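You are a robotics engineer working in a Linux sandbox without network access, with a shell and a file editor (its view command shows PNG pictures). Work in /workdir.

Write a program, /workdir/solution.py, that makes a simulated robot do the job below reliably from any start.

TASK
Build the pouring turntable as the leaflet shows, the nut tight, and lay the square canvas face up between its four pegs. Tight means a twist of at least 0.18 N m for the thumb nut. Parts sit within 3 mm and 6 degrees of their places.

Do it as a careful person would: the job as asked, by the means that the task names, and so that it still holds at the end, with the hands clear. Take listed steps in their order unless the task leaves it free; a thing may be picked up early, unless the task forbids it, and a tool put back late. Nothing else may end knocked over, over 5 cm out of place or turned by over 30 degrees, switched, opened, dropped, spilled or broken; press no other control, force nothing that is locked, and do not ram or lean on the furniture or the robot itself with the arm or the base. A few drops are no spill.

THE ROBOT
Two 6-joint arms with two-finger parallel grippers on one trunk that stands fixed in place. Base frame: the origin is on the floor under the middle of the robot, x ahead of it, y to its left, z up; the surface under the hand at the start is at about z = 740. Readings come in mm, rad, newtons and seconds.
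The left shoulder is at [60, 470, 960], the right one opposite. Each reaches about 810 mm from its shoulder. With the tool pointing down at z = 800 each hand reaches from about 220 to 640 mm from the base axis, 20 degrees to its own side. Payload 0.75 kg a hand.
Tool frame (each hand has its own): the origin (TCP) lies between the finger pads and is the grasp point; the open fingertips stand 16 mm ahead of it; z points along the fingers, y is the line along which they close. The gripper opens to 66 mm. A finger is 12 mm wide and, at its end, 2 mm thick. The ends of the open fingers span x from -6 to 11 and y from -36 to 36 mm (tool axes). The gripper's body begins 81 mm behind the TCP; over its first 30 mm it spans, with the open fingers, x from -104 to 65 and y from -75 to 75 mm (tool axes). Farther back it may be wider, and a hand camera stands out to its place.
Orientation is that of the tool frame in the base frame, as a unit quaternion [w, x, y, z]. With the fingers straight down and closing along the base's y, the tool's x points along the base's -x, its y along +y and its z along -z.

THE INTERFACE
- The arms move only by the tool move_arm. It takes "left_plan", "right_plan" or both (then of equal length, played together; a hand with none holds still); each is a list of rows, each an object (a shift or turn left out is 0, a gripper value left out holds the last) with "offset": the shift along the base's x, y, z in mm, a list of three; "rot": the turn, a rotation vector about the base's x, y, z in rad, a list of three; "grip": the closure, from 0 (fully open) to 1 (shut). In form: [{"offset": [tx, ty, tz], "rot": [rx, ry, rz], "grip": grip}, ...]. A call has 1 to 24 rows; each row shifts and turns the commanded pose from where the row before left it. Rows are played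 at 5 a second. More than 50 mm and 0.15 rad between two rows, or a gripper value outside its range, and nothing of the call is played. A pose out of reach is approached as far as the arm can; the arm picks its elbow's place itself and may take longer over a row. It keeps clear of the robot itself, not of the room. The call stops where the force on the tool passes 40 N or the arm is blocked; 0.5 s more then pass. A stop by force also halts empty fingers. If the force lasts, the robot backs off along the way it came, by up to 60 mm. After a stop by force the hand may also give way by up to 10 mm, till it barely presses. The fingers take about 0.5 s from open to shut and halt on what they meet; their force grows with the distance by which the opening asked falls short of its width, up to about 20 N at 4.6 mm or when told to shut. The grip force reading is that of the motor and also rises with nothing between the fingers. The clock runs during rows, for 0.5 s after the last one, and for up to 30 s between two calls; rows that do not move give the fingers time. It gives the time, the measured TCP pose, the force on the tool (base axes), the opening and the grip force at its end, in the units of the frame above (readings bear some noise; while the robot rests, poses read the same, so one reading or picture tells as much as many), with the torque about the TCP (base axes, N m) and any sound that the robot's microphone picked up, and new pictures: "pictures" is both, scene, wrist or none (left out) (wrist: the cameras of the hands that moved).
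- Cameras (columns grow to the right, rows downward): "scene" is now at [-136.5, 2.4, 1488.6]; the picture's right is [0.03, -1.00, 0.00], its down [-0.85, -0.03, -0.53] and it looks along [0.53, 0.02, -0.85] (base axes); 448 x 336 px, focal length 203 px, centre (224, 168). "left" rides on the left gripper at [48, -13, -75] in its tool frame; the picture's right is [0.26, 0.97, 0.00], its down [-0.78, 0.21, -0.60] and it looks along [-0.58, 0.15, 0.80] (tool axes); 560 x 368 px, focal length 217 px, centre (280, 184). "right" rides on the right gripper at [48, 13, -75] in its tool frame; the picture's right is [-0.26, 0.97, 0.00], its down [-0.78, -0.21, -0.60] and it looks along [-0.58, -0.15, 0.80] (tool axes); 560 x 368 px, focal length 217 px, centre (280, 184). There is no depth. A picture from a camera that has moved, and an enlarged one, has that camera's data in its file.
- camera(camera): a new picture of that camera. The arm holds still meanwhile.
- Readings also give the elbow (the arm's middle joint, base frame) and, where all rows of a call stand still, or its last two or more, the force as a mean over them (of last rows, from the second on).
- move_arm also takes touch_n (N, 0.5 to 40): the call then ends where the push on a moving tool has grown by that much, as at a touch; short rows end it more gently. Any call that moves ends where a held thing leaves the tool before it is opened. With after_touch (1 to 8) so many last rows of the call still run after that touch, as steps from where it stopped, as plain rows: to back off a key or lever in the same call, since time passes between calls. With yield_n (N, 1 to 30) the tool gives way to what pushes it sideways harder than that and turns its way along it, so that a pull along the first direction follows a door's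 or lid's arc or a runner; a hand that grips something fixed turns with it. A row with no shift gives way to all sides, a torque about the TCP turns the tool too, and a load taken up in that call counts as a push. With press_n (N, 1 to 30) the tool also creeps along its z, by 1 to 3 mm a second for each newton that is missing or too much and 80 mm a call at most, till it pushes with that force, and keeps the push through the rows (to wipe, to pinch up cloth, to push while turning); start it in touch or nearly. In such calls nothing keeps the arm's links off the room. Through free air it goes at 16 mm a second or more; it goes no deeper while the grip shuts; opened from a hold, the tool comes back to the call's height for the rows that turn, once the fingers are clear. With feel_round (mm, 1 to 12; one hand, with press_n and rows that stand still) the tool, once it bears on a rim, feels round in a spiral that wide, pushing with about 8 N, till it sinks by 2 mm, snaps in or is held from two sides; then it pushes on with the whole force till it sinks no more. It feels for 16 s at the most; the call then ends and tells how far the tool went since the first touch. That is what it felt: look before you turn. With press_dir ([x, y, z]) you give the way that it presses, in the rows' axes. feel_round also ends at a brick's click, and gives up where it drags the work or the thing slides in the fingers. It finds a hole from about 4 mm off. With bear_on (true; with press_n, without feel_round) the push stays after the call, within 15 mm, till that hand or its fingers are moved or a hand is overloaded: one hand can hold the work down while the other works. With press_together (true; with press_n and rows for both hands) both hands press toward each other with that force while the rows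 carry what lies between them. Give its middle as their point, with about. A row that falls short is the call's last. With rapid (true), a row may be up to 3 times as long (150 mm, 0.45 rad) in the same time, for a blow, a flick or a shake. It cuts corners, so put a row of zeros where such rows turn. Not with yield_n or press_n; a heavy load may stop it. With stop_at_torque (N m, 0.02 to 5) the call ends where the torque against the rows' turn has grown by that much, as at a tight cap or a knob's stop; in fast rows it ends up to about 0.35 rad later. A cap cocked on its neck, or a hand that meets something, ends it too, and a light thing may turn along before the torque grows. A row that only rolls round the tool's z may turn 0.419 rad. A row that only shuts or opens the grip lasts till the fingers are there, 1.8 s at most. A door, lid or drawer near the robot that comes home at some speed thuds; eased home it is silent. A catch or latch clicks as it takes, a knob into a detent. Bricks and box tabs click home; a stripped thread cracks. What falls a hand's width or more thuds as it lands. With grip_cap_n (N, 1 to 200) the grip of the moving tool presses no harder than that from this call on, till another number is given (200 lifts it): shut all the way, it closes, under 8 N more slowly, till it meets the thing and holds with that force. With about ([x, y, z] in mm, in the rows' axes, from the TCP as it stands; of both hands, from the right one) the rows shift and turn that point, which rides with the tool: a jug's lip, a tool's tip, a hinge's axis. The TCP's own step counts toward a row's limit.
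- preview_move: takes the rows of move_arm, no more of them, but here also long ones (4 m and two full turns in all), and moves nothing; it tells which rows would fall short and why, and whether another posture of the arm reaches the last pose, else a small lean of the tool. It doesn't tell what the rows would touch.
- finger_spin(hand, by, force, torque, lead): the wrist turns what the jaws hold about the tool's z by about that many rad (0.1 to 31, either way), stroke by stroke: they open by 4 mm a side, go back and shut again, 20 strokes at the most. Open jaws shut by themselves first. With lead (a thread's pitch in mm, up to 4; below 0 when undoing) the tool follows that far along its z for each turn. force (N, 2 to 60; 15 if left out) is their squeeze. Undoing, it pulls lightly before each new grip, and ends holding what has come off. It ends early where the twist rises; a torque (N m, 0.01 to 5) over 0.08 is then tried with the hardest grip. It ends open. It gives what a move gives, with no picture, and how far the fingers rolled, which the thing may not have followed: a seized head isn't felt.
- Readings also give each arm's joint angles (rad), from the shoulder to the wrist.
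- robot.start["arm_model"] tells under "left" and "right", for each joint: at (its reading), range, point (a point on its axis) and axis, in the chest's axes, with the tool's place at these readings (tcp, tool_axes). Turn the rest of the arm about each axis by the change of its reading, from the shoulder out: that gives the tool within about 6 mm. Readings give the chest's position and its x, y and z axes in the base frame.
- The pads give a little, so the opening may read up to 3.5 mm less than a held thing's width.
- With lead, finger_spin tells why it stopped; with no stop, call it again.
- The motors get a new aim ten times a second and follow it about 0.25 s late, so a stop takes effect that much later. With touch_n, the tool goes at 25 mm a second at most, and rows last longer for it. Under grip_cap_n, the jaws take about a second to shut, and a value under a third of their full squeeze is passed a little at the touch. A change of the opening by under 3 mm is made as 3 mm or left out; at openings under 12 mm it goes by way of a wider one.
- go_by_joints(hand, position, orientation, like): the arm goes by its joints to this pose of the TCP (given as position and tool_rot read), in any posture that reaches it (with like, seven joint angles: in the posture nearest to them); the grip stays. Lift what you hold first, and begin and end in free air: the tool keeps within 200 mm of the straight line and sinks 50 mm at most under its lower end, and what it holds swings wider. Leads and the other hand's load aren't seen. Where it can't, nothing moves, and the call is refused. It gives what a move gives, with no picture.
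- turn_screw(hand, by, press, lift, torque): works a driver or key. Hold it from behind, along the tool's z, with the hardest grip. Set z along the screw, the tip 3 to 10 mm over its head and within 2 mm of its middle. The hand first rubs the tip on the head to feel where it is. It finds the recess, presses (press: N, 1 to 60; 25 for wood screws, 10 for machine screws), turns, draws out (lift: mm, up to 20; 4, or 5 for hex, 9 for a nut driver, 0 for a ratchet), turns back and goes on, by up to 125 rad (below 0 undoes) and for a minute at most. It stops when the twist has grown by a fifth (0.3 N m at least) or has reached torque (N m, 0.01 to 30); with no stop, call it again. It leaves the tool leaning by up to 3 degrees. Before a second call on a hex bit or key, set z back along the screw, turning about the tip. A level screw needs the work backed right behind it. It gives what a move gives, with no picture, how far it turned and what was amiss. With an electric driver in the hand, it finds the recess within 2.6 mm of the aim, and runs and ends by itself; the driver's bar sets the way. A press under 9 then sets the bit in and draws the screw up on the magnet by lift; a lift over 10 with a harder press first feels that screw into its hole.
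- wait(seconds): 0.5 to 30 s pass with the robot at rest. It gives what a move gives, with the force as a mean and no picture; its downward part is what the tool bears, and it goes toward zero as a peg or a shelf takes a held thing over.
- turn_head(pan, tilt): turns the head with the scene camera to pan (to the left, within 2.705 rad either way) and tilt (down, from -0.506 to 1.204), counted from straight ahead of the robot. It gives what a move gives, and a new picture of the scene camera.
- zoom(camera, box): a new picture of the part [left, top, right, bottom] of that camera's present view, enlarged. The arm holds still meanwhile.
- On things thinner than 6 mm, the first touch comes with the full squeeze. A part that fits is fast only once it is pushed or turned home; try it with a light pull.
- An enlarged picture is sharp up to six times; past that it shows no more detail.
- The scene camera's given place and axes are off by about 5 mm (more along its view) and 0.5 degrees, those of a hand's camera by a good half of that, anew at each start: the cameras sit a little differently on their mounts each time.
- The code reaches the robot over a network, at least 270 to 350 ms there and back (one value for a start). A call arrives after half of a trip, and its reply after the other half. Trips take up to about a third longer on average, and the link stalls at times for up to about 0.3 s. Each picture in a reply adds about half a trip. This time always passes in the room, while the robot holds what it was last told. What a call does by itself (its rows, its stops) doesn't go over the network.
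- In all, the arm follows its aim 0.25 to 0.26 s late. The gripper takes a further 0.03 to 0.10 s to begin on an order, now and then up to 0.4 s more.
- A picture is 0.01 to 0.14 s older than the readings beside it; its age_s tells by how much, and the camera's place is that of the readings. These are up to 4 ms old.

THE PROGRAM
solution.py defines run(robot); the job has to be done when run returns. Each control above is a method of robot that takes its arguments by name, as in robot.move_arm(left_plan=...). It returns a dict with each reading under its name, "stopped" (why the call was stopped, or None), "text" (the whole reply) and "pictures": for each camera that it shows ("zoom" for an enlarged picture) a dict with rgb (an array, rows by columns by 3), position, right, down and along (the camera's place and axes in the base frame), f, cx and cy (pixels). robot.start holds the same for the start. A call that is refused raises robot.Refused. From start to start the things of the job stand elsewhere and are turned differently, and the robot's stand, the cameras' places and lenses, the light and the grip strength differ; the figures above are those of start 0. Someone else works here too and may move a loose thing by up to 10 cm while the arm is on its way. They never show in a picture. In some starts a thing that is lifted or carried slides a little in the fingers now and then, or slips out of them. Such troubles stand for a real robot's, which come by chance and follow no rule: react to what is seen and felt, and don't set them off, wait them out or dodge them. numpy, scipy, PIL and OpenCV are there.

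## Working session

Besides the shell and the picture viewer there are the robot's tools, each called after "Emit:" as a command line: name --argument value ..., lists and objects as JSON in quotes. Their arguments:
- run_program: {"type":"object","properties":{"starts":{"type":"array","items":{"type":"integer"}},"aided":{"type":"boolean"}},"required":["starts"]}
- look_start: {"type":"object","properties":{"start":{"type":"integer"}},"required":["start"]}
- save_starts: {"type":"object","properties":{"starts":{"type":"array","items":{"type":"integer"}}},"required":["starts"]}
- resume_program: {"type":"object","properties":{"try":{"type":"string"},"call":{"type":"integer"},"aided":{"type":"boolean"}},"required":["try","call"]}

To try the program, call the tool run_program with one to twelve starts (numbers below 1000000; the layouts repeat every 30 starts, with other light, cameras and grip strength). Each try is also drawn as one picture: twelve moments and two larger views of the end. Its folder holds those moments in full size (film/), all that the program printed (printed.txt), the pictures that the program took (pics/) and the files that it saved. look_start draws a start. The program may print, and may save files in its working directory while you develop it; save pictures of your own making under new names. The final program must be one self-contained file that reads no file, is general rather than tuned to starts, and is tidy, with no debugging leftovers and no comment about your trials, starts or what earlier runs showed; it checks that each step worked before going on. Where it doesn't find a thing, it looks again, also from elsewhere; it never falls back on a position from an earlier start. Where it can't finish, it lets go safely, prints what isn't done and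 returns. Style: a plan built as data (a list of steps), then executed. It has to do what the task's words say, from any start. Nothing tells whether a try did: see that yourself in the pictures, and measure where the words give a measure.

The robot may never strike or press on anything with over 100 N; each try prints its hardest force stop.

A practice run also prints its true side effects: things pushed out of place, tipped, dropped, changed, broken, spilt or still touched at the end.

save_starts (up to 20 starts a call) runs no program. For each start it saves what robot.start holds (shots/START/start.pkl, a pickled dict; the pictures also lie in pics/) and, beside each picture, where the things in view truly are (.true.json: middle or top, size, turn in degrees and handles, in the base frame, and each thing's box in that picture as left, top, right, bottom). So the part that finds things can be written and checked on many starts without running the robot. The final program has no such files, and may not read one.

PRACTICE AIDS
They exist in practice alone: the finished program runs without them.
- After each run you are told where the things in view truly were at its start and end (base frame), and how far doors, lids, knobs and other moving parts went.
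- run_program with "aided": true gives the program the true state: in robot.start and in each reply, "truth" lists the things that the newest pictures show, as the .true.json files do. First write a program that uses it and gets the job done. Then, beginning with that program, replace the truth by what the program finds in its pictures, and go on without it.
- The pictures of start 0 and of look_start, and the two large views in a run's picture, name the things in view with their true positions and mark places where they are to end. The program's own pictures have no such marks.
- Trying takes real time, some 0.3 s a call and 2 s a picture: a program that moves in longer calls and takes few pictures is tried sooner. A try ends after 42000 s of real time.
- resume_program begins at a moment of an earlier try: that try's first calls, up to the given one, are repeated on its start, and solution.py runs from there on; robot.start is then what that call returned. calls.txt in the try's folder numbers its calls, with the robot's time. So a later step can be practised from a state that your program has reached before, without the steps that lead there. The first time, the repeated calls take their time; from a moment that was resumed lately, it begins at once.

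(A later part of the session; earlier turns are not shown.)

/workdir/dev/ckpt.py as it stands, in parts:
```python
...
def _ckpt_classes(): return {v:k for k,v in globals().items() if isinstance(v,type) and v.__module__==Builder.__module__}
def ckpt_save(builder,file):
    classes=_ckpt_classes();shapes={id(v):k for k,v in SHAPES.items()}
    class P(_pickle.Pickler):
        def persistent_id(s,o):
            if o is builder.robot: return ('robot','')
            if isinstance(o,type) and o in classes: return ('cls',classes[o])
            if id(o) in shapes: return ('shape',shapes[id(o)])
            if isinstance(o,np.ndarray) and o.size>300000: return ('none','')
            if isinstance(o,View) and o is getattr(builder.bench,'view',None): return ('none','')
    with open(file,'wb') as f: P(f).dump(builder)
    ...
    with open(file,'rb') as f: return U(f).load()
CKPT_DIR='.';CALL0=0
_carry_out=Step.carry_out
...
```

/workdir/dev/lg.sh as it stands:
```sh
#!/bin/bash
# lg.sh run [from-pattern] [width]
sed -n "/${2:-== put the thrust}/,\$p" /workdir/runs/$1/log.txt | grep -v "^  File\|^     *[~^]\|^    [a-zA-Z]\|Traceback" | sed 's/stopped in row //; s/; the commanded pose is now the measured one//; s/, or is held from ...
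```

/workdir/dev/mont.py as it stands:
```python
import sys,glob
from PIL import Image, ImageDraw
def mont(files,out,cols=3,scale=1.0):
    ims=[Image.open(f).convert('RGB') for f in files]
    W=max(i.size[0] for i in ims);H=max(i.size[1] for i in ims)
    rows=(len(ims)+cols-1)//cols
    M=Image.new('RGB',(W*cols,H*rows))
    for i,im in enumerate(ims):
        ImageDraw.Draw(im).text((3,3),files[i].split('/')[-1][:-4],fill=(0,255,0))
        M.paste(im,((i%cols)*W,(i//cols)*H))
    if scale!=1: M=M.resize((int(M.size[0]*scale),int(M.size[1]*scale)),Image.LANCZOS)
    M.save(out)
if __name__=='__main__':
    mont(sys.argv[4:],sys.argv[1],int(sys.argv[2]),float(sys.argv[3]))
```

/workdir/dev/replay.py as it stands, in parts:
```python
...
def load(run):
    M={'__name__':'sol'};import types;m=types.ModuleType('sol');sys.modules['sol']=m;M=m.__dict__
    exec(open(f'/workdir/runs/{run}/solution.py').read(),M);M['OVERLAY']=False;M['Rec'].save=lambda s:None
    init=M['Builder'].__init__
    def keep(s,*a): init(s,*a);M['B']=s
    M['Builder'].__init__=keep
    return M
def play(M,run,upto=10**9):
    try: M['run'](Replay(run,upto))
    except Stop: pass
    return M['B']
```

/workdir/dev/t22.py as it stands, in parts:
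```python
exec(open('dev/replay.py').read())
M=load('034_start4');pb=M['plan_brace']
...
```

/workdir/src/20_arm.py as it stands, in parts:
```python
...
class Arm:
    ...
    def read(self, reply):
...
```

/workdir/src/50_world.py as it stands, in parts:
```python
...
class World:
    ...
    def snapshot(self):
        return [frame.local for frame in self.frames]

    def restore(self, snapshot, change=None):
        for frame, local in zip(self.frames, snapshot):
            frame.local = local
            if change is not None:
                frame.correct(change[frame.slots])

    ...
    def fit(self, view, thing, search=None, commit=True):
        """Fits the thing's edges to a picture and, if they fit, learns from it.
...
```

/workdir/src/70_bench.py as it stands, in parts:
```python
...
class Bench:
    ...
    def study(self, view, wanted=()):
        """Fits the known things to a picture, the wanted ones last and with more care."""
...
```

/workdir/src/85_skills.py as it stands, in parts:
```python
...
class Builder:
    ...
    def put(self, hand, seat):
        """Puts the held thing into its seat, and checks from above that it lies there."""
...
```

```bash
cd /workdir; ls runs | tail -4; dev/lg.sh 038_start2 "== screw" 200 | sed 's/hub:.*blue arm:[^t]*t[0-9]*//' | awk '/stroke/{n++} n<3 || n>19' | grep -v "discover nut None" | sed -n 1,75p | cut -c1-190
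```

```text
038_start0
038_start1
038_start2
038_start5
== screw the thumb nut tight nut
relay right [350. -90.]
#240 pic49 right: *nut 0.71/1.3(2.5,6.5,0.8)
#245 pic50 right: *nut 0.75/1.2(2.4,6.4,0.8)
#255 pic51 right: *nut 0.75/1.4(2.2,3.9,1.4)
#257 pic52 right: *nut 0.71/0.6(1.3,2.8,0.4)
   lower 2 | 1.3 e0.6 F6 | 1.2 e0.4 F7
#264 pic53 right: foot 0.51/0.6(0.2,3.5,0.1), *nut 0.79/0.5(1.5,2.8,0.3)
   miss [-0.45 -1.21  0.77]
#269 pic54 right: blue arm! 0.80/1.4, pink arm! 0.86/0.5, foot 0.56/0.7(0.3,3.6,0.1), *nut 0.84/1.2(2.1,4.1,0.6)
move nut right 1.12 lean 0.0
#271 pic55 right: foot 0.56/0.7(0.4,3.5,0.1), *nut 0.78/1.1(2.0,4.2,0.6)
#275 pic56 right: foot 0.65/0.8(0.4,3.5,0.1), *nut 0.72/0.8(2.0,4.2,0.7)
#282 pic57 right: blue arm 0.77/3.3, pink arm 0.76/4.4, *foot 0.62/1.9(0.3,3.5,0.0), *hub 0.52/0.8(1.0,3.7,0.3), *nut 0.70/1.4(0.0,3.6,1.4)
#284 pic58 right: *foot 0.62/1.2(0.3,3.4,0.0), *hub! 0.00/0.0(1.1,3.7,0.3), *nut 0.66/0.4(0.2,3.5,2.0)
   lower 1 | 4.0 e1.3 F-1 | 2.7 e1.1 F-4 | 2.9 e1.2 F-0 | 2.7 e1.6 F3 | 2.7 e1.6 F1 | 2.6 e1.5 F6
#298 pic59 right: *foot 0.67/0.7(0.3,3.6,0.0), *hub! 0.00/0.0(1.2,3.9,-0.7), *nut 0.78/0.7(0.2,3.7,1.5)
   miss [-0.8  -0.5   2.21]
tighten left 0.04
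#306 pic60 right: *foot 0.70/0.9(0.4,3.6,0.0), *pink arm 0.84/2.2(0.7,4.7,-0.4)
#309 pic61 right: *foot 0.73/0.8(0.4,3.5,0.0), *pink arm 0.86/1.6(0.7,4.7,-0.5)
#316 pic62 left: *foot 0.68/0.7(0.5,3.5,0.0), *nut 0.61/1.4(1.0,3.7,-0.3)
#321 pic63 left: *foot 0.68/0.4(0.5,3.4,0.0), *nut 0.64/1.2(1.0,3.8,-0.3)
   stroke 2.62 None T [0.03 0.06 0.09] F [ 0.3 -1.4  3.1] gap 24.2 tool [-0.37 -1.21 23.81]
#333 pic64 left: pink arm 0.69/5.1, *foot 0.57/0.8(0.6,3.5,0.0), *nut 0.65/3.0(1.4,3.5,1.3)
   nut [-0.03 -0.21  7.01]  nut:[294, 48, 836] y172 t0 tool [-1.28 -3.49 25.62]
   stroke 5.17 None T [0.11 0.09 0.06] F [ 1.6 -5.5 -0.2] gap 26.0 tool [ 0.41 -2.2  26.56]
#346 pic65 left: blue arm 0.49/4.8, hub! 0.32/0.8, *foot 0.46/1.8(0.5,3.6,0.0), *nut 0.64/2.8(1.3,3.5,1.0)
   nut [ 0.17 -0.19  6.64]  nut:[294, 48, 836] y-127 t0 tool [ 1.64 -1.91 26.91]
   stroke 5.17 None T [0.04 0.07 0.11] F [ 4.6 -9.3  0. ] gap 19.5 tool [ 7.73 -1.42 20.3 ]
#565 pic83 left: blue arm 0.72/4.0, *foot 0.52/0.6(1.6,1.7,0.1), *nut 0.66/0.6(2.4,1.5,2.4)
   nut [-0.02  0.17  1.97]  nut:[294, 49, 830] y61 t0 tool [ 4.25  2.49 16.07]
#572 STOPPED 8 (left hand): the held thing left the tool
   stroke 1.08 8 (left hand): the held thing left the tool T [0.13 0.01 0.02] F [ 1.2 -4.1  0.5] gap 0.0 tool [-16.56  -7.43  23.14]
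#576 pic84 left: blue arm 0.74/4.2, hub! 0.24/0.3, *foot 0.63/1.2(1.7,1.9,0.1), *nut 0.71/2.7(2.8,1.1,1.4)
   nut [-0.31  0.17  2.  ]  nut:[293, 50, 831] y35 t2 tool [-12.4   -9.62  23.03]
#580 STOPPED 10 (left hand): the held thing left the tool
   stroke 1.36 10 (left hand): the held thing left the tool T [-0.05  0.03 -0.06] F [-1.9  3.2  0.5] gap 0.0 tool [10.48 11.87 25.6 ]
#584 pic85 left: *foot 0.66/1.8(1.5,2.3,0.1), *hub! 0.00/0.0(2.0,2.1,0.5)
#585 pic86 left: *nut 0.55/1.1(0.8,3.0,2.8)
   gauge nut [0.48 0.49 0.37] [-0.49  0.51  2.02] (1.2,2.6,2.5)
!! TROUBLE the nut is not right down
== recover
#595 pic90 scene: foot 0.60/1.0(1.6,2.4,0.1), hub! 0.26/1.6
#595 pic90 scene: foot 0.58/1.1(1.6,2.6,0.1), hub! 0.33/2.0
#595 pic90 scene: 
== screw the thumb nut tight nut
#598 pic91 left: *foot 0.64/1.5(1.4,2.9,-0.1), *hub! 0.00/0.0(1.8,2.7,0.2)
#599 pic92 left: foot 0.56/1.6(1.3,3.1,-0.3), *nut 0.54/0.6(1.1,4.0,2.1)
   gauge nut [0.44 0.34 0.  ] NONE nut:[294, 49, 830] y29 t0
!! TROUBLE no nut is to be found
== recover
#607 pic96 scene: foot 0.60/0.8(1.5,3.2,-0.3)
#607 pic96 scene: foot 0.58/0.9(1.6,3.3,-0.3)
#607 pic96 scene: 
#609 pic97 left: washer! 0.17/0.4
#611 pic98 left: 
#613 pic99 left: foot 0.72/0.3(1.7,3.3,-0.3)
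#615 pic100 left: foot 0.62/1.1(1.7,3.2,-0.2)
#617 pic101 left: 
#619 pic102 left: foot 0.62/1.2(1.5,3.3,-0.1), washer! 0.24/0.7
#622 pic103 left: 
#626 pic104 right: foot 0.62/0.5(1.2,3.3,0.1)
#628 pic105 right: 
#630 pic106 right: foot 0.69/0.4(1.0,3.3,0.0)
#632 pic107 right: 
#634 pic108 right: 
#636 pic109 right: foot 0.61/0.6(1.0,3.5,0.0)
#639 pic110 right: foot 0.73/0.4(1.0,3.5,0.1)
== screw the thumb nut tight nut
#642 pic111 left: *foot 0.69/1.0(1.0,3.5,0.1), *hub! 0.00/0.0(1.8,2.9,0.5)
#643 pic112 left: foot 0.62/0.8(1.0,3.6,0.1), *nut 0.52/1.4(0.8,3.9,2.7)
   gauge nut [0.4 0.  0. ] NONE nut:[294, 49, 830] y29 t0
!! TROUBLE no nut is to be found
== recover
```

```bash
cd /workdir && for s in 2 1 0 5; do echo "# $s"; dev/lg.sh 038_start$s "== screw" 260 | awk '/   nut \[/{match($0,/nut \[[^]]*\]/);a=substr($0,RSTART+4,RLENGTH-4);match($0,/nut:\[[^]]*\]/);b=substr($0,RSTART+15,3)} /   stroke/{match($0,/gap.*/);print a,b,"|",$2,substr($3,1,4),substr($0,RSTART)}' | tail -7; done; python3 dev/mont.py /tmp/m.png 3 0.9 runs/038_start2/ov081.jpg runs/038_start2/ov083.jpg runs/038_start2/ov086.jpg runs/038_start2/ov092.jpg runs/038_start2/ov112.jpg runs/038_start2/ov065.jpg
```

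```text
# 2
[ 0.25 -0.22  2.95] 32] | 5.19 None gap 26.0 tool [ 0.43  1.17 22.47]
[ 0.22 -0.26  2.62] 32] | 5.2 None gap 24.2 tool [ 1.02  0.62 21.26]
[ 0.15 -0.26  1.68] 31] | 5.2 None gap 25.7 tool [ 0.84  0.43 21.45]
[ 0.1  -0.21  1.52] 31] | 5.16 None gap 24.4 tool [ 0.69 -0.79 25.66]
[ 0.08 -0.27  1.14] 31] | 5.17 None gap 19.5 tool [ 7.73 -1.42 20.3 ]
[-0.02  0.17  1.97] 30] | 1.08 8 gap 0.0 tool [-16.56  -7.43  23.14]
[-0.31  0.17  2.  ] 31] | 1.36 10 gap 0.0 tool [10.48 11.87 25.6 ]
# 1
[ 0.   -0.36  2.02] 832 | 5.17 None gap 24.5 tool [ 2.37  1.37 25.15]
[-0.07  0.2   3.3 ] 832 | 5.18 None gap 26.4 tool [ 4.18  1.56 24.91]
[-0.11 -0.09  2.66] 832 | 2.29 17 gap 0.0 tool [-8.24  9.2  23.38]
[-0.11 -0.09  2.66] 832 | 1.37 11 gap 0.0 tool [-15.8   -1.19  20.85]
[-0.11 -0.09  2.66] 832 | 0.73 None gap 22.6 tool [ 4.46 -1.1  18.06]
[-0.05 -0.12  1.15] 830 | 0.24 4 gap 24.7 tool [-2.07 -0.71 20.18]
[-0.16 -0.22  1.17] 830 | 0.86 7 gap 0.0 tool [-11.99 -10.33  22.2 ]
# 0
[ 0.01 -0.03  2.33] 2]  | 5.18 None gap 24.4 tool [ 2.88  2.41 21.21]
[ 0.01 -0.09  1.77] 1]  | 5.17 None gap 26.0 tool [ 1.71  2.95 18.15]
[ 0.05 -0.4   0.93] 1]  | 5.17 None gap 25.7 tool [ 2.58  2.47 20.38]
[-0.06 -0.33  0.8 ] 1]  | 5.18 None gap 24.4 tool [ 2.87  3.07 22.53]
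[ 0.11 -0.32  0.78] 1]  | 5.16 None gap 24.4 tool [ 3.11  2.88 17.38]
[ 0.14 -0.35  0.56] 0]  | 1.16 9 gap 0.0 tool [-15.08  -7.3   24.27]
[-0.47  0.25  2.34] 1]  | 1.38 11 gap 0.0 tool [12.34 14.57 23.6 ]
# 5
[ 0.18 -0.17  2.34] 32] | 5.15 None gap 24.1 tool [ 1.15  0.17 20.78]
[-0.01 -0.1   2.82] 32] | 5.17 None gap 25.6 tool [-0.23 -0.69 21.01]
[-0.11 -0.08  2.62] 31] | 5.17 None gap 24.3 tool [ 1.33 -0.77 23.69]
[-0.17 -0.12  2.31] 31] | 5.18 None gap 24.3 tool [-0.56  1.17 20.55]
[-0.02 -0.2   1.44] 31] | 5.17 None gap 24.1 tool [ 3.16 -0.67 20.24]
[-0.11  0.03  1.48] 30] | 1.56 12 gap 0.0 tool [-13.55  -4.45  25.23]
[-0.27  0.24  2.64] 31] | 0.61 6 gap 24.3 tool [ 2.06  1.61 21.51]
```

View /tmp/m.png

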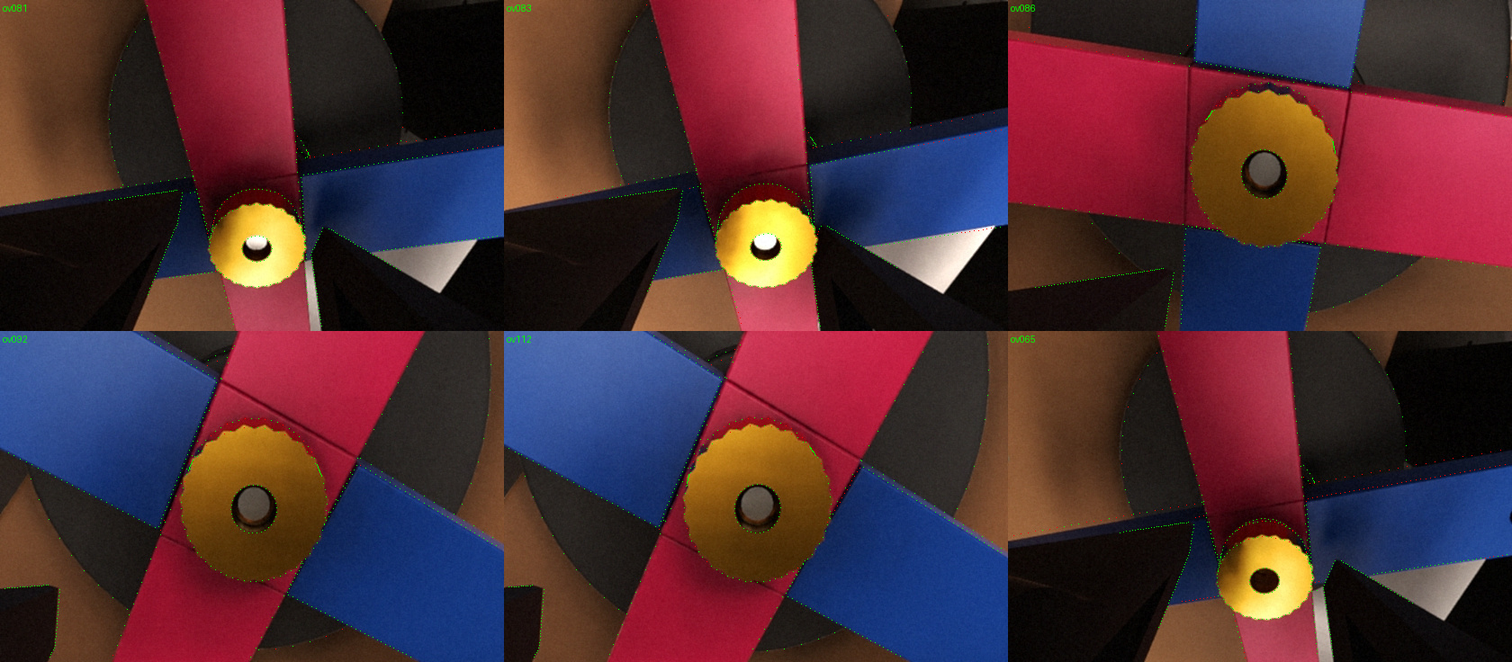

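```bash
cd /workdir && grep -n "pic8[12] " runs/038_start2/log.txt | cut -c1-40; python3 - <<'E'
import pickle
l=pickle.load(open('/workdir/runs/038_start2/log.pkl','rb'))
t=l[565][2]['truth'];t=t['things'] if isinstance(t,dict) else t
print([x for x in t if 'nut' in x['name']]);print([k for k in l[572][2]]);print({r['text'].split('sound')[1][:60] for n,k,r in l if 'sound' in r.get('text','')})
E
cat > dev/t23.py <<'E'
exec(open('dev/replay.py').read())
run=sys.argv[1];M=load(run);M['CKPT_DIR']='/tmp';g=M;study=M['Bench'].study;rows=[]
def spy(b,view,wanted=()):
    m=study(b,view,wanted);nut=b['nut'];w=b.world;n=len(g['REC'].log)-1
    if n==int(sys.argv[2]): g['ckpt_save'](g['B'],f'/workdir/runs/{run}/state_{n}_7.pkl')
    t=g['REC'].truth;t=t['things'] if isinstance(t,dict) else t;t=[x for x in t if x['name']=='thumb nut']
    if nut in wanted and nut.parent is b['hub'] and t and t[0]['centre'][2]<833:
        keep=nut.local,w.covariance.copy(),nut.shape,w.snapshot();out=[]
        for r,bore,flanks in ((13.5,4.25,1),(13.5,4.25,0),(13.75,4.25,0),(13.75,4.0,0),(14,4.25,0)):
            nut.shape=g['ring'](r,11,bore,'brass',flanks);s=[.3,.3,2,.02,.02,0];w.put(nut,b['hub'],g['shift'](z=45),s);x=w.fit(view,nut,s)
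            out.append('%.2f %+.1f'%(x.score,nut.local[2,3]-44-(t[0]['centre'][2]-830.3)));w.restore(keep[3]);w.covariance=keep[1].copy()
        nut.shape=keep[2];print(n,round(view.focal),' | '.join(out))
    return m
M['Bench'].study=spy;play(M,run,int(sys.argv[3]))
E
python3 dev/t23.py 038_start2 $(grep "pic82 " runs/038_start2/log.txt | cut -d' ' -f1 | tr -d '#') 645 | tail -14
```

```text
185:#543 pic81 left: hub! 0.32/1.5, *foo
188:#555 pic82 left: blue arm! 0.24/1.1,
[{'name': 'thumb nut', 'centre': [294.0, 49.0, 830.0], 'size': [27.0, 27.0, 11.0], 'yaw': 61.0, 'tilt': 0, 'foot_top_z': [825.0, 836.0]}]
['stopped', 'text', 'clock', 'left_position', 'left_tool_rot', 'left_force', 'left_torque', 'left_finger_gap', 'left_grip_force', 'left_joint angles', 'left_elbow', 'right_position', 'right_tool_rot', 'right_force', 'right_torque', 'right_finger_gap', 'right_grip_force', 'right_joint angles', 'right_elbow', "left joints allow a turn about the tool's z of", 'chest position', 'chest axes', 'head pan, tilt', 'stopped in row 8 (left hand)', 'truth', 'pictures']
set()
CRASH AssertionError((375, 'move_arm', 'zoom'))
cpu 35
```

```bash
cd /workdir && grep -n "pic" runs/038_start5/log.txt | awk -F'[ :#]+' '$2>470 && $2<510 {print $2,$3}' | tr '\n' ' '; export OMP_NUM_THREADS=1 OPENBLAS_NUM_THREADS=1; (python3 dev/t23.py 038_start2 555 645 | tail -12 > /tmp/a.txt & python3 dev/t23.py 038_start5 0 530 | tail -9 > /tmp/b.txt; wait); echo; cat /tmp/a.txt /tmp/b.txt
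```

```text
479 pic78 490 pic79 501 pic80 
532 368 0.65 +1.2 | 0.75 +1.2 | 0.78 +0.4 | 0.76 +0.5 | 0.79 -0.4
543 370 0.67 +1.1 | 0.76 +1.1 | 0.80 +0.2 | 0.77 +0.4 | 0.80 -0.5
555 377 0.64 +0.9 | 0.74 +0.9 | 0.76 +0.0 | 0.76 +0.1 | 0.77 -0.8
565 366 0.66 +2.2 | 0.76 +2.3 | 0.77 +1.5 | 0.76 +1.6 | 0.76 +0.7
576 359 0.71 +1.1 | 0.77 +1.2 | 0.79 +0.7 | 0.77 +0.8 | 0.77 +0.2
585 687 0.50 +2.1 | 0.57 +2.1 | 0.58 +0.8 | 0.41 +1.4 | 0.55 -0.4
Trying to screw the thumb nut tight: the nut is not right down.
599 684 0.44 +1.5 | 0.54 +1.2 | 0.55 -0.3 | 0.43 -0.0 | 0.51 -1.8
Trying to screw the thumb nut tight: no nut is to be found.
643 685 0.39 +0.9 | 0.54 +1.2 | 0.56 -0.2 | 0.42 +0.3 | 0.53 -1.6
Trying to screw the thumb nut tight: no nut is to be found.
cpu 33
442 373 0.72 +1.0 | 0.81 +0.8 | 0.82 +0.1 | 0.76 +0.2 | 0.81 -0.6
455 372 0.68 +1.3 | 0.78 +1.2 | 0.78 +0.5 | 0.70 +0.5 | 0.75 -0.3
466 364 0.72 +1.9 | 0.83 +1.8 | 0.82 +1.1 | 0.75 +1.2 | 0.79 +0.4
479 373 0.68 +1.7 | 0.78 +1.6 | 0.79 +0.9 | 0.71 +1.0 | 0.75 +0.2
490 376 0.69 +0.9 | 0.79 +0.8 | 0.79 +0.0 | 0.72 +0.1 | 0.77 -0.7
501 366 0.69 +1.8 | 0.81 +1.7 | 0.80 +1.0 | 0.72 +1.2 | 0.77 +0.5
512 362 0.78 +1.6 | 0.85 +1.6 | 0.84 +1.2 | 0.77 +1.3 | 0.80 +0.8
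530 729 0.59 +1.5 | 0.64 +1.4 | 0.65 +0.4 | 0.47 +0.6 | 0.60 -0.7
cpu 22
```

```bash
cd /workdir && wc -l src/*.py && cat src/10_geometry.py src/20_arm.py src/30_shapes.py
```

```text
   127 src/10_geometry.py
   127 src/20_arm.py
   219 src/30_shapes.py
    84 src/40_vision.py
   356 src/50_world.py
   200 src/60_hand.py
   269 src/70_bench.py
   243 src/80_plans.py
   486 src/85_skills.py
    76 src/90_plan.py
  2187 total
"""Builds the pouring turntable and lays the canvas between its pegs.

Lengths are in mm, angles in rad. A pose is a 4x4 matrix; a twist is (shift, turn).
One Kalman filter holds the arms' and cameras' calibration together with the poses of
all things; it is fed by fitting edge models of the things to the pictures.
"""
import contextlib
import itertools
import math
from dataclasses import dataclass, field, replace

import cv2
import numpy as np

TABLE = 740.0
SIDES = ("left", "right")


class Trouble(Exception):
    """A step did not work out."""


# ---------------------------------------------------------------- geometry

def rotation(vector):
    return cv2.Rodrigues(np.asarray(vector, float))[0]


def rotation_vector(R):
    w = np.array([R[2, 1] - R[1, 2], R[0, 2] - R[2, 0], R[1, 0] - R[0, 1]]) / 2
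    sine, cosine = np.linalg.norm(w), (np.trace(R) - 1) / 2
    if sine < 1e-6:
        return w if cosine > 0 else cv2.Rodrigues(R.copy())[0].ravel()
    return w / sine * math.atan2(sine, cosine)


def pose(R=None, t=(0, 0, 0)):
    T = np.eye(4)
    if R is not None:
        T[:3, :3] = R
    T[:3, 3] = t
    return T


def shift(x=0.0, y=0.0, z=0.0):
    return pose(t=(x, y, z))


def turn_x(a):
    c, s = math.cos(a), math.sin(a)
    return np.array([[1, 0, 0, 0], [0, c, -s, 0], [0, s, c, 0], [0, 0, 0, 1]])


def turn_y(a):
    c, s = math.cos(a), math.sin(a)
    return np.array([[c, 0, s, 0], [0, 1, 0, 0], [-s, 0, c, 0], [0, 0, 0, 1]])


def turn_z(a):
    c, s = math.cos(a), math.sin(a)
    return np.array([[c, -s, 0, 0], [s, c, 0, 0], [0, 0, 1, 0], [0, 0, 0, 1]])


def inverse(T):
    return pose(T[:3, :3].T, -T[:3, :3].T @ T[:3, 3])


def from_twist(x):
    return pose(rotation(x[3:]), x[:3])


def to_twist(T):
    return np.r_[T[:3, 3], rotation_vector(T[:3, :3])]


def step_between(A, B):
    """The shift and the turn, in base axes, that take pose A to pose B."""
    return np.r_[B[:3, 3] - A[:3, 3], rotation_vector(B[:3, :3] @ A[:3, :3].T)]


def stepped(T, step):
    return pose(rotation(step[3:]) @ T[:3, :3], T[:3, 3] + step[:3])


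def adjoint(T):
    """Maps a twist in the frame T to the same motion in the frame that T is given in."""
    R, (x, y, z) = T[:3, :3], T[:3, 3]
    A = np.zeros((6, 6))
    A[:3, :3] = A[3:, 3:] = R
    A[:3, 3:] = np.array([[0, -z, y], [z, 0, -x], [-y, x, 0]]) @ R
    return A


def apply(T, points):
    return np.asarray(points, float) @ T[:3, :3].T + T[:3, 3]


def from_quaternion(q):
    w, x, y, z = np.asarray(q, float) / np.linalg.norm(q)
    return np.array([[1 - 2 * (y * y + z * z), 2 * (x * y - w * z), 2 * (x * z + w * y)],
                     [2 * (x * y + w * z), 1 - 2 * (x * x + z * z), 2 * (y * z - w * x)],
                     [2 * (x * z - w * y), 2 * (y * z + w * x), 1 - 2 * (x * x + y * y)]])


def heading(T):
    return math.atan2(T[1, 0], T[0, 0])


def tilt(T):
    return math.acos(max(-1.0, min(1.0, T[2, 2])))


def wrap(angle, period=2 * math.pi):
    return (angle + period / 2) % period - period / 2


def backed_off(T, distance=55):
    """A pose of the tool, drawn back on the level against the way that it points."""
    return pose(t=-distance * T[:3, 2] * (1, 1, 0) / math.hypot(*T[:2, 2])) @ T


def apart(a, b):
    """Distance between two points or poses, seen from above."""
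    a, b = (p[:2, 3] if np.ndim(p) == 2 else np.asarray(p[:2]) for p in (a, b))
    return float(np.linalg.norm(a - b))


# ---------------------------------------------------------------- arms

class Kinematics:
    """One arm as the robot's own model has it."""

    JOINTS = [0, 1, 3, 4, 5, 6]
    AXES = [2, 1, 1, 2, 1, 2]
    CRANK, UPPER, FOREARM, HAND = 59.55, 300.0, 299.9, 199.8

    def __init__(self, start, side):
        model = start["arm_model"][side]
        self.shoulder = np.array(model["point"][1]) + start["chest position"]
        self.signs = np.array([-1, 1, 1, -1, 1, -1]) if side == "left" else np.ones(6)
        self.low, self.high = np.array(model["range"])[self.JOINTS].T

    def frames(self, q):
        """The frame of each joint, and last that of the tool."""
        turret = pose(t=self.shoulder) @ turn_z(q[0])
        upper = turret @ turn_y(q[1])
        elbow = upper @ shift(self.CRANK, 0, self.UPPER) @ turn_y(q[2])
        forearm = elbow @ shift(z=self.FOREARM) @ turn_z(q[3])
        wrist = forearm @ turn_y(q[4])
        flange = wrist @ turn_z(q[5])
        return [turret, upper, elbow, forearm, wrist, flange, flange @ shift(z=self.HAND)]

    def tool(self, q):
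        return self.frames(q)[-1]

    def jacobian(self, q, origin=(0, 0, 0)):
        frames = np.array(self.frames(q)[:6])
        axes = frames[np.arange(6), :3, self.AXES]
        return np.vstack([np.cross(frames[:, :3, 3] - origin, axes).T, axes.T])

    def solve(self, T):
        """Joint angles for a tool pose, with the elbow up and the wrist not flipped; None if too far."""
        x, y, z = T[:3, 3] - self.HAND * T[:3, 2] - self.shoulder
        upper, crank = math.hypot(self.CRANK, self.UPPER), math.atan2(self.CRANK, self.UPPER)
        cosine = (x * x + y * y + z * z - upper ** 2 - self.FOREARM ** 2) / (2 * upper * self.FOREARM)
        if abs(cosine) > 1:
            return None
        bend = math.acos(cosine)
        q0, q2 = math.atan2(y, x), bend + crank
        q1 = (math.atan2(math.hypot(x, y), z) - crank
              - math.atan2(self.FOREARM * math.sin(bend), upper + self.FOREARM * cosine))
        M = (turn_z(q0) @ turn_y(q1 + q2)).T @ T
        return np.array([q0, q1, q2, math.atan2(M[1, 2], M[0, 2]), tilt(M), math.atan2(M[2, 1], -M[2, 0])])

    def margin(self, q):
        """How far the joints stay from their ends, and the elbow and the wrist from being straight."""
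        return min((q - self.low).min(), (self.high - q).min(), q[2] - 0.4, q[4] - 0.2)

    def refine(self, q, T):
        """The coarse joint readings, sharpened by the tool's pose."""
        weights = np.array([20, 20, 20, 1500, 1500, 1500.0])
        here = self.tool(q)
        J = self.jacobian(q, here[:3, 3]) * weights[:, None]
        return q + np.linalg.solve(J.T @ J + 1000.0 ** 2 * np.eye(6), J.T @ (step_between(here, T) * weights))


class Arm:
    """Drives one arm in its joints, allowing for how far each soft joint trails its command."""

    GIVE = np.array([6.3, 6.3, 6.3, 15, 15, 15]) * 1e-3                             # rad per N m
    BAND = np.array([[-3, -16, -7, 0, 0, 0], [3, 7, 4.5, 0, 0, 0]]) * 1e-3          # the lead that overcomes friction
    SAG, SAG_AT = 5.4, (0, 0, -126)     # the weight that the motors leave to the joints' springs, and where on the tool

    def __init__(self, robot, side):
        self.robot, self.side = robot, side
        self.kinematics = Kinematics(robot.start, side)
        self.read(robot.start)

    def read(self, reply):
        get = lambda name: reply[f"{self.side}_{name}"]
        joints = np.array(get("joint angles"))[Kinematics.JOINTS] * self.kinematics.signs
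        self.q = self.kinematics.refine(joints, pose(from_quaternion(get("tool_rot")), get("position")))
        self.gap = get("finger_gap")
        self.force, self.torque = np.array(get("force")), np.array(get("torque"))
        wrist = self.kinematics.frames(self.q)[4][:3, 3]
        self.lead = -self.GIVE * (self.kinematics.jacobian(self.q, wrist).T @ np.r_[self.force / 1000, self.torque])

    def lead_for(self, q, force, at):
        """The lead with which the arm pushes with this force at a point of the tool."""
        return self.GIVE * (np.asarray(force) / 1000 @ self.kinematics.jacobian(q, apply(self.kinematics.tool(q), at))[:3])

    def command(self, q):
        """The pose to command for these joint angles."""
        return self.kinematics.tool(q + self.lead_for(q, (0, 0, self.SAG), self.SAG_AT))

    def rows(self, path, speed):
        """Rows through the joint angles in path, each of speed mm at most."""
        rows = []
        for a, b in itertools.pairwise(path):
            count, excess = 0, max(np.abs(b - a).max() / 0.1, 1)
            while excess >= 1:
                count = math.ceil(max(count, 1) * excess)
                steps = np.array([step_between(*pair)
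                                  for pair in itertools.pairwise(map(self.command, np.linspace(a, b, count + 1)))])
                excess = (np.linalg.norm(steps.reshape(-1, 2, 3), axis=2) / (speed, 0.12)).max() - 0.15
            rows += [{"offset": step[:3].tolist(), "rot": step[3:].tolist()} for step in steps]
        return rows

    def play(self, rows, **options):
        """Plays rows; gives the reason if they were stopped."""
        for first in range(0, len(rows), 24):
            reply = self.robot.move_arm(**{f"{self.side}_plan": rows[first:first + 24]}, **options)
            self.read(reply)
            if reply["stopped"]:
                return reply["stopped"]
        return None

    def drive(self, path, speed=35.0, **options):
        """Goes through the joint angles in path."""
        before, lead = self.q, np.clip(self.lead, *self.BAND)
        aims = [before + self.lead]
        for q in path:
            lead = np.where(np.abs(q - before) > 0.0015, np.where(q < before, *self.BAND), lead)
            aims.append(q + lead)
            before = q
        return self.play(self.rows(aims, speed), **options)

    def relax(self):
        """Takes the commanded pose back till the arm pushes on nothing."""
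        for _ in range(3):
            self.play(self.rows([self.q + 0.65 * self.lead, self.q], 15.0))
            if np.abs(self.lead[:3]).max() < 0.006:
                break

# ---------------------------------------------------------------- shapes

@dataclass
class Circle:
    radius: float
    z: float
    x: float = 0.0

    @property
    def length(self):
        return 2 * math.pi * self.radius

    def sample(self, s, eye):
        c, n = np.cos(2 * np.pi * s), np.sin(2 * np.pi * s)
        return np.c_[self.x + self.radius * c, self.radius * n, 0 * s + self.z], np.c_[-n, c, 0 * s]


@dataclass
class Line:
    a: tuple
    b: tuple

    @property
    def length(self):
        return math.dist(self.a, self.b)

    def sample(self, s, eye):
        along = np.subtract(self.b, self.a)
        return self.a + np.outer(s, along), np.tile(along / self.length, (len(s), 1))


@dataclass
class Cylinder:
    """An upright cylinder; as an edge, its two flanks."""
    radius: float
    low: float
    high: float

    @property
    def length(self):
        return 2 * (self.high - self.low)

    def sample(self, s, eye):
        half = math.acos(min(1.0, self.radius / max(math.hypot(eye[0], eye[1]), 1e-6)))
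        angle = math.atan2(eye[1], eye[0]) + half * (-1.0) ** np.arange(len(s))
        points = np.c_[self.radius * np.cos(angle), self.radius * np.sin(angle),
                       self.low + s * (self.high - self.low)]
        return points, np.tile([0, 0, 1.0], (len(s), 1))

    def hides(self, points, rays, grow):
        with np.errstate(all="ignore"):
            a, b = ((z - points[:, 2]) / rays[:, 2] for z in (self.low - grow, self.high + grow))
            rr, rp = (rays[:, :2] ** 2).sum(1), (rays[:, :2] * points[:, :2]).sum(1)
            root = np.sqrt(rp ** 2 - rr * ((points[:, :2] ** 2).sum(1) - (self.radius + grow) ** 2))
            enter = np.maximum(np.minimum(a, b), (-rp - root) / rr)
            leave = np.minimum(np.maximum(a, b), (-rp + root) / rr)
            return np.maximum(enter, 0) < np.minimum(leave, 1)

    def distance(self, points):
        out = np.c_[np.hypot(points[:, 0], points[:, 1]) - self.radius,
                    np.maximum(self.low - points[:, 2], points[:, 2] - self.high)]
        return np.linalg.norm(np.maximum(out, 0), axis=1) + np.minimum(out.max(1), 0)


class Convex:
    """The points p with normal . p <= offset for each of its faces."""

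    def __init__(self, faces):
        faces = np.array(faces, float)
        faces /= np.linalg.norm(faces[:, :3], axis=1)[:, None]
        self.normals, self.offsets = faces[:, :3], faces[:, 3]

    def hides(self, points, rays, grow):
        rate = rays @ self.normals.T
        rate[np.abs(rate) < 1e-9] = 1e-9
        cross = (self.offsets + grow - points @ self.normals.T) / rate
        return np.where(rate < 0, cross, 0).max(1).clip(0) < np.where(rate > 0, cross, 1).min(1).clip(None, 1)

    def distance(self, points):
        return (points @ self.normals.T - self.offsets).max(1)


def box(x0, x1, y0, y1, z0, z1):
    return Convex([(-1, 0, 0, -x0), (1, 0, 0, x1), (0, -1, 0, -y0), (0, 1, 0, y1),
                   (0, 0, -1, -z0), (0, 0, 1, z1)])


def rectangle(x0, x1, y0, y1, z):
    corners = [(x0, y0, z), (x1, y0, z), (x1, y1, z), (x0, y1, z), (x0, y0, z)]
    return [Line(a, b) for a, b in itertools.pairwise(corners)]


@dataclass
class Shape:
    """A thing in its own frame, whose origin lies in the middle of its underside."""
    edges: list
    solids: list
    colour: str = ""
    face: tuple = ()        # the face that shows the colour: half length, half width, height
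    inner: float = 0.0      # within this radius that face shows something else
    period: float = 0.0     # the turn after which it looks the same; 0 for a round thing
    height: float = 0.0

    @property
    def radius(self):
        return math.hypot(*self.face[:2]) if self.period else self.face[0]

    def covers(self, x, y, grow=0.0):
        """Which places lie on the face, widened by grow."""
        if self.period:
            return (np.abs(x) <= self.face[0] + grow) & (np.abs(y) <= self.face[1] + grow)
        return np.hypot(x, y) <= self.face[0] + grow


def slab(half_length, half_width, height, colour, period=math.pi):
    extent = (-half_length, half_length, -half_width, half_width)
    return Shape(rectangle(*extent, height), [box(*extent, 0, height)], colour,
                 (half_length, half_width, height), period=period, height=height)


def ring(radius, height, bore, colour, flanks=True):
    body = Cylinder(radius, 0, height)
    edges = [Circle(radius, height), Circle(bore, height)] + ([Circle(radius, 0), body] if flanks else [])
    return Shape(edges, [body], colour, (radius, radius, height), bore, height=height)


HOLE_REACH = 82.0       # from the middle of a cross arm to its end holes
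END_HOLES = [Circle(4.3, 14, x) for x in (-HOLE_REACH, HOLE_REACH)]

SHAPES = {
    "foot": Shape([Circle(70, 10), Circle(70, 0), Circle(12, 24), Circle(12, 30), Cylinder(12, 24, 30),
                   Cylinder(5, 30, 60.5), Circle(5, 60.5), Circle(3.5, 62)],
                  [Cylinder(70, 0, 10), Cylinder(50, 10, 14.5), Cylinder(30, 14.5, 19.5), Cylinder(12, 19.5, 30),
                   Cylinder(5, 30, 60.5), Cylinder(3.5, 60.5, 62)], "dark", (70, 70, 20), 14, height=62),
    "bearing": ring(17.5, 11, 5.3, "grey", flanks=False),
    "hub": Shape([Circle(24, 28), Circle(24, 0), Cylinder(24, 0, 28), Cylinder(4, 28, 50), Circle(3, 51)],
                 [Cylinder(24, 0, 28), Cylinder(4, 28, 50)], "dark", (24, 24, 28), 6, height=51),
    "stud": Shape([Cylinder(4, 28, 50), Circle(3, 51)], [Cylinder(4, 28, 50), Cylinder(3, 50, 51)], face=(5, 5, 51), height=51),
    "blue arm": Shape(rectangle(-100, -15.6, -15, 15, 14) + rectangle(15.6, 100, -15, 15, 14) + END_HOLES
                      + [Circle(4.5, 6.7)] + [Line((-100, y, 0), (100, y, 0)) for y in (-15, 15)]
                      + [Line((-15.6, y, 6.7), (15.6, y, 6.7)) for y in (-15, 15)],
                      [box(-100, -15.6, -15, 15, 0, 14), box(15.6, 100, -15, 15, 0, 14),
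                       box(-16, 16, -15, 15, 0, 6.7)], "blue", (100, 15, 14), 6, math.pi, 14),
    "pink arm": Shape(rectangle(-100, 100, -15, 15, 14) + END_HOLES + [Circle(4.5, 14)],
                      [box(-100, 100, -15, 15, 0, 14)], "pink", (100, 15, 14), 6, math.pi, 14),
    "washer": ring(12, 2, 4.3, "grey", flanks=False),
    "nut": ring(13.5, 11, 4.25, "brass"),
    "peg": Shape([Circle(14, 24), Circle(14, 12), Cylinder(14, 12, 24), Cylinder(6, 24, 34), Circle(6, 34),
                  Circle(6, 24), Circle(2, 38), Cylinder(4, 1, 12)],
                 [Cylinder(14, 12, 24), Cylinder(6, 24, 34), Cylinder(4, 0, 12), Cylinder(2, 34, 38)],
                 "yellow", (14, 14, 24), height=38),
    "canvas": Shape(rectangle(-75, 75, -75, 75, 17) + rectangle(-75, 75, -75, 75, 0)
                    + [Line((x, y, 0), (x, y, 17)) for x in (-75, 75) for y in (-75, 75)],
                    [box(-75, 75, -75, 75, 0, 17)], "white", (75, 75, 17), 0, math.pi / 2, 17),
    "stand": slab(30, 65, 40, "wood"),
    "peg block": slab(105, 20, 16, "wood"),
    "washer board": slab(55, 28, 8, "wood"),
    "rib": slab(4, 21, 8, "wood"),
    "leaflet": Shape([Line((0, -210, 4), (0, 210, 4))] + [Line((0, y, 4), (143, y, 264)) for y in (-210, 210)],
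                     [Convex([(-260, 0, 143, 143 * 4), (1, 0, 0, 195), (0, -1, 0, 210), (0, 1, 0, 210),
                              (0, 0, 1, 266)])], "grey", (30, 210, 4), period=2 * math.pi, height=266),
    "spinning hand": Shape([], [Cylinder(35, 85, 145), Cylinder(62, 145, 180), Cylinder(82, 180, 198),
                                Cylinder(110, 198, 400)], face=(110, 110, 0), height=400),
    "deck": Shape([], [box(-400, 178, -700, 700, 0, 96)], face=(2000, 2000, 0)),
}


def gripper_shape(gap):
    """A gripper in the tool's frame, with the edges of its fingertips."""
    edges = []
    solids = [box(-33, 33, -75, 75, -115, -81), box(38, 63, -25, 25, -100, -86),
              box(-104, -45, -26, 26, -165, -98), box(-40, 40, -40, 40, -235, -115)]
    for s in (-1, 1):
        y = gap / 2
        inner, outer = np.array([-2.5, s * y, 16]), np.array([7.2, s * (y + 1.5), 16])
        edges += [Line(inner, (7.2, s * y, 16)),
                  Line(inner, inner + 25 * np.array([-0.34, s * 0.095, -1])),
                  Line(outer, outer + 25 * np.array([0.2, s * 0.435, -1]))]
        solids.append(Convex([(0, 0, 1, 16), (0, 0, -1, 80), (0, -s, 0, -y),
                              (0, s, 0.435, y + 1.5 + 0.435 * 16),
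                              (-1, 0, 0.34, 2.5 + 0.34 * 16), (1, 0, 0.2, 7.2 + 0.2 * 16)]))
        solids.append(box(0, 30, *sorted((s * (y + 10), s * (y + 45))), -81, -49))
    return Shape(edges, solids, face=(110, 110, 0), height=235)


def lattice(*ranges):
    """Points on the surface of a box that is given as (from, to, count) for each axis."""
    points = np.stack(np.meshgrid(*(np.linspace(*r) for r in ranges)), -1).reshape(-1, 3)
    return points[((points == points.min(0)) | (points == points.max(0))).any(1)]


def finger_points(gap):
    sections = []
    for back, s in itertools.product((0, 4, 9, 15, 22, 30, 39, 49, 60, 72, 85), (-1, 1)):
        wide = min(back, 64)
        sections.append(lattice((-2.7 - 0.34 * wide, 7.4 + 0.2 * wide + 8 * (back > 60), 4),
                                (s * gap / 2, s * (gap / 2 + 2 + 0.435 * wide), 2 if back < 20 else 3),
                                (16 - back, 16 - back, 1)))
    return np.vstack(sections)


def body_points(side):
    """The gripper's rail, its two cameras and the wrist, in the tool's frame."""
    y = -13 if side == "left" else 13
    return np.vstack([lattice((-33, 33, 5), (-75, 75, 11), (-115, -81, 3)),
                      lattice((38, 63, 3), (y - 12, y + 12, 3), (-92, -66, 3)),
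                      lattice((-104, -45, 5), (-26, 26, 4), (-165, -98, 4)),
                      lattice((-40, 40, 4), (-40, 40, 4), (-235, -115, 6))])


def shape_points(shape):
    """Points all over a thing's edges."""
    counts = [max(4, int(edge.length / 9)) for edge in shape.edges]
    points = np.vstack([edge.sample((np.arange(n) + 0.5) / n, (1e3, 0, 0))[0]
                        for edge, n in zip(shape.edges, counts)])
    top = points[points[:, 2] == shape.face[2]]
    return np.vstack([points, top * [1, 1, 0]]) if len(shape.solids) == 1 else points
```

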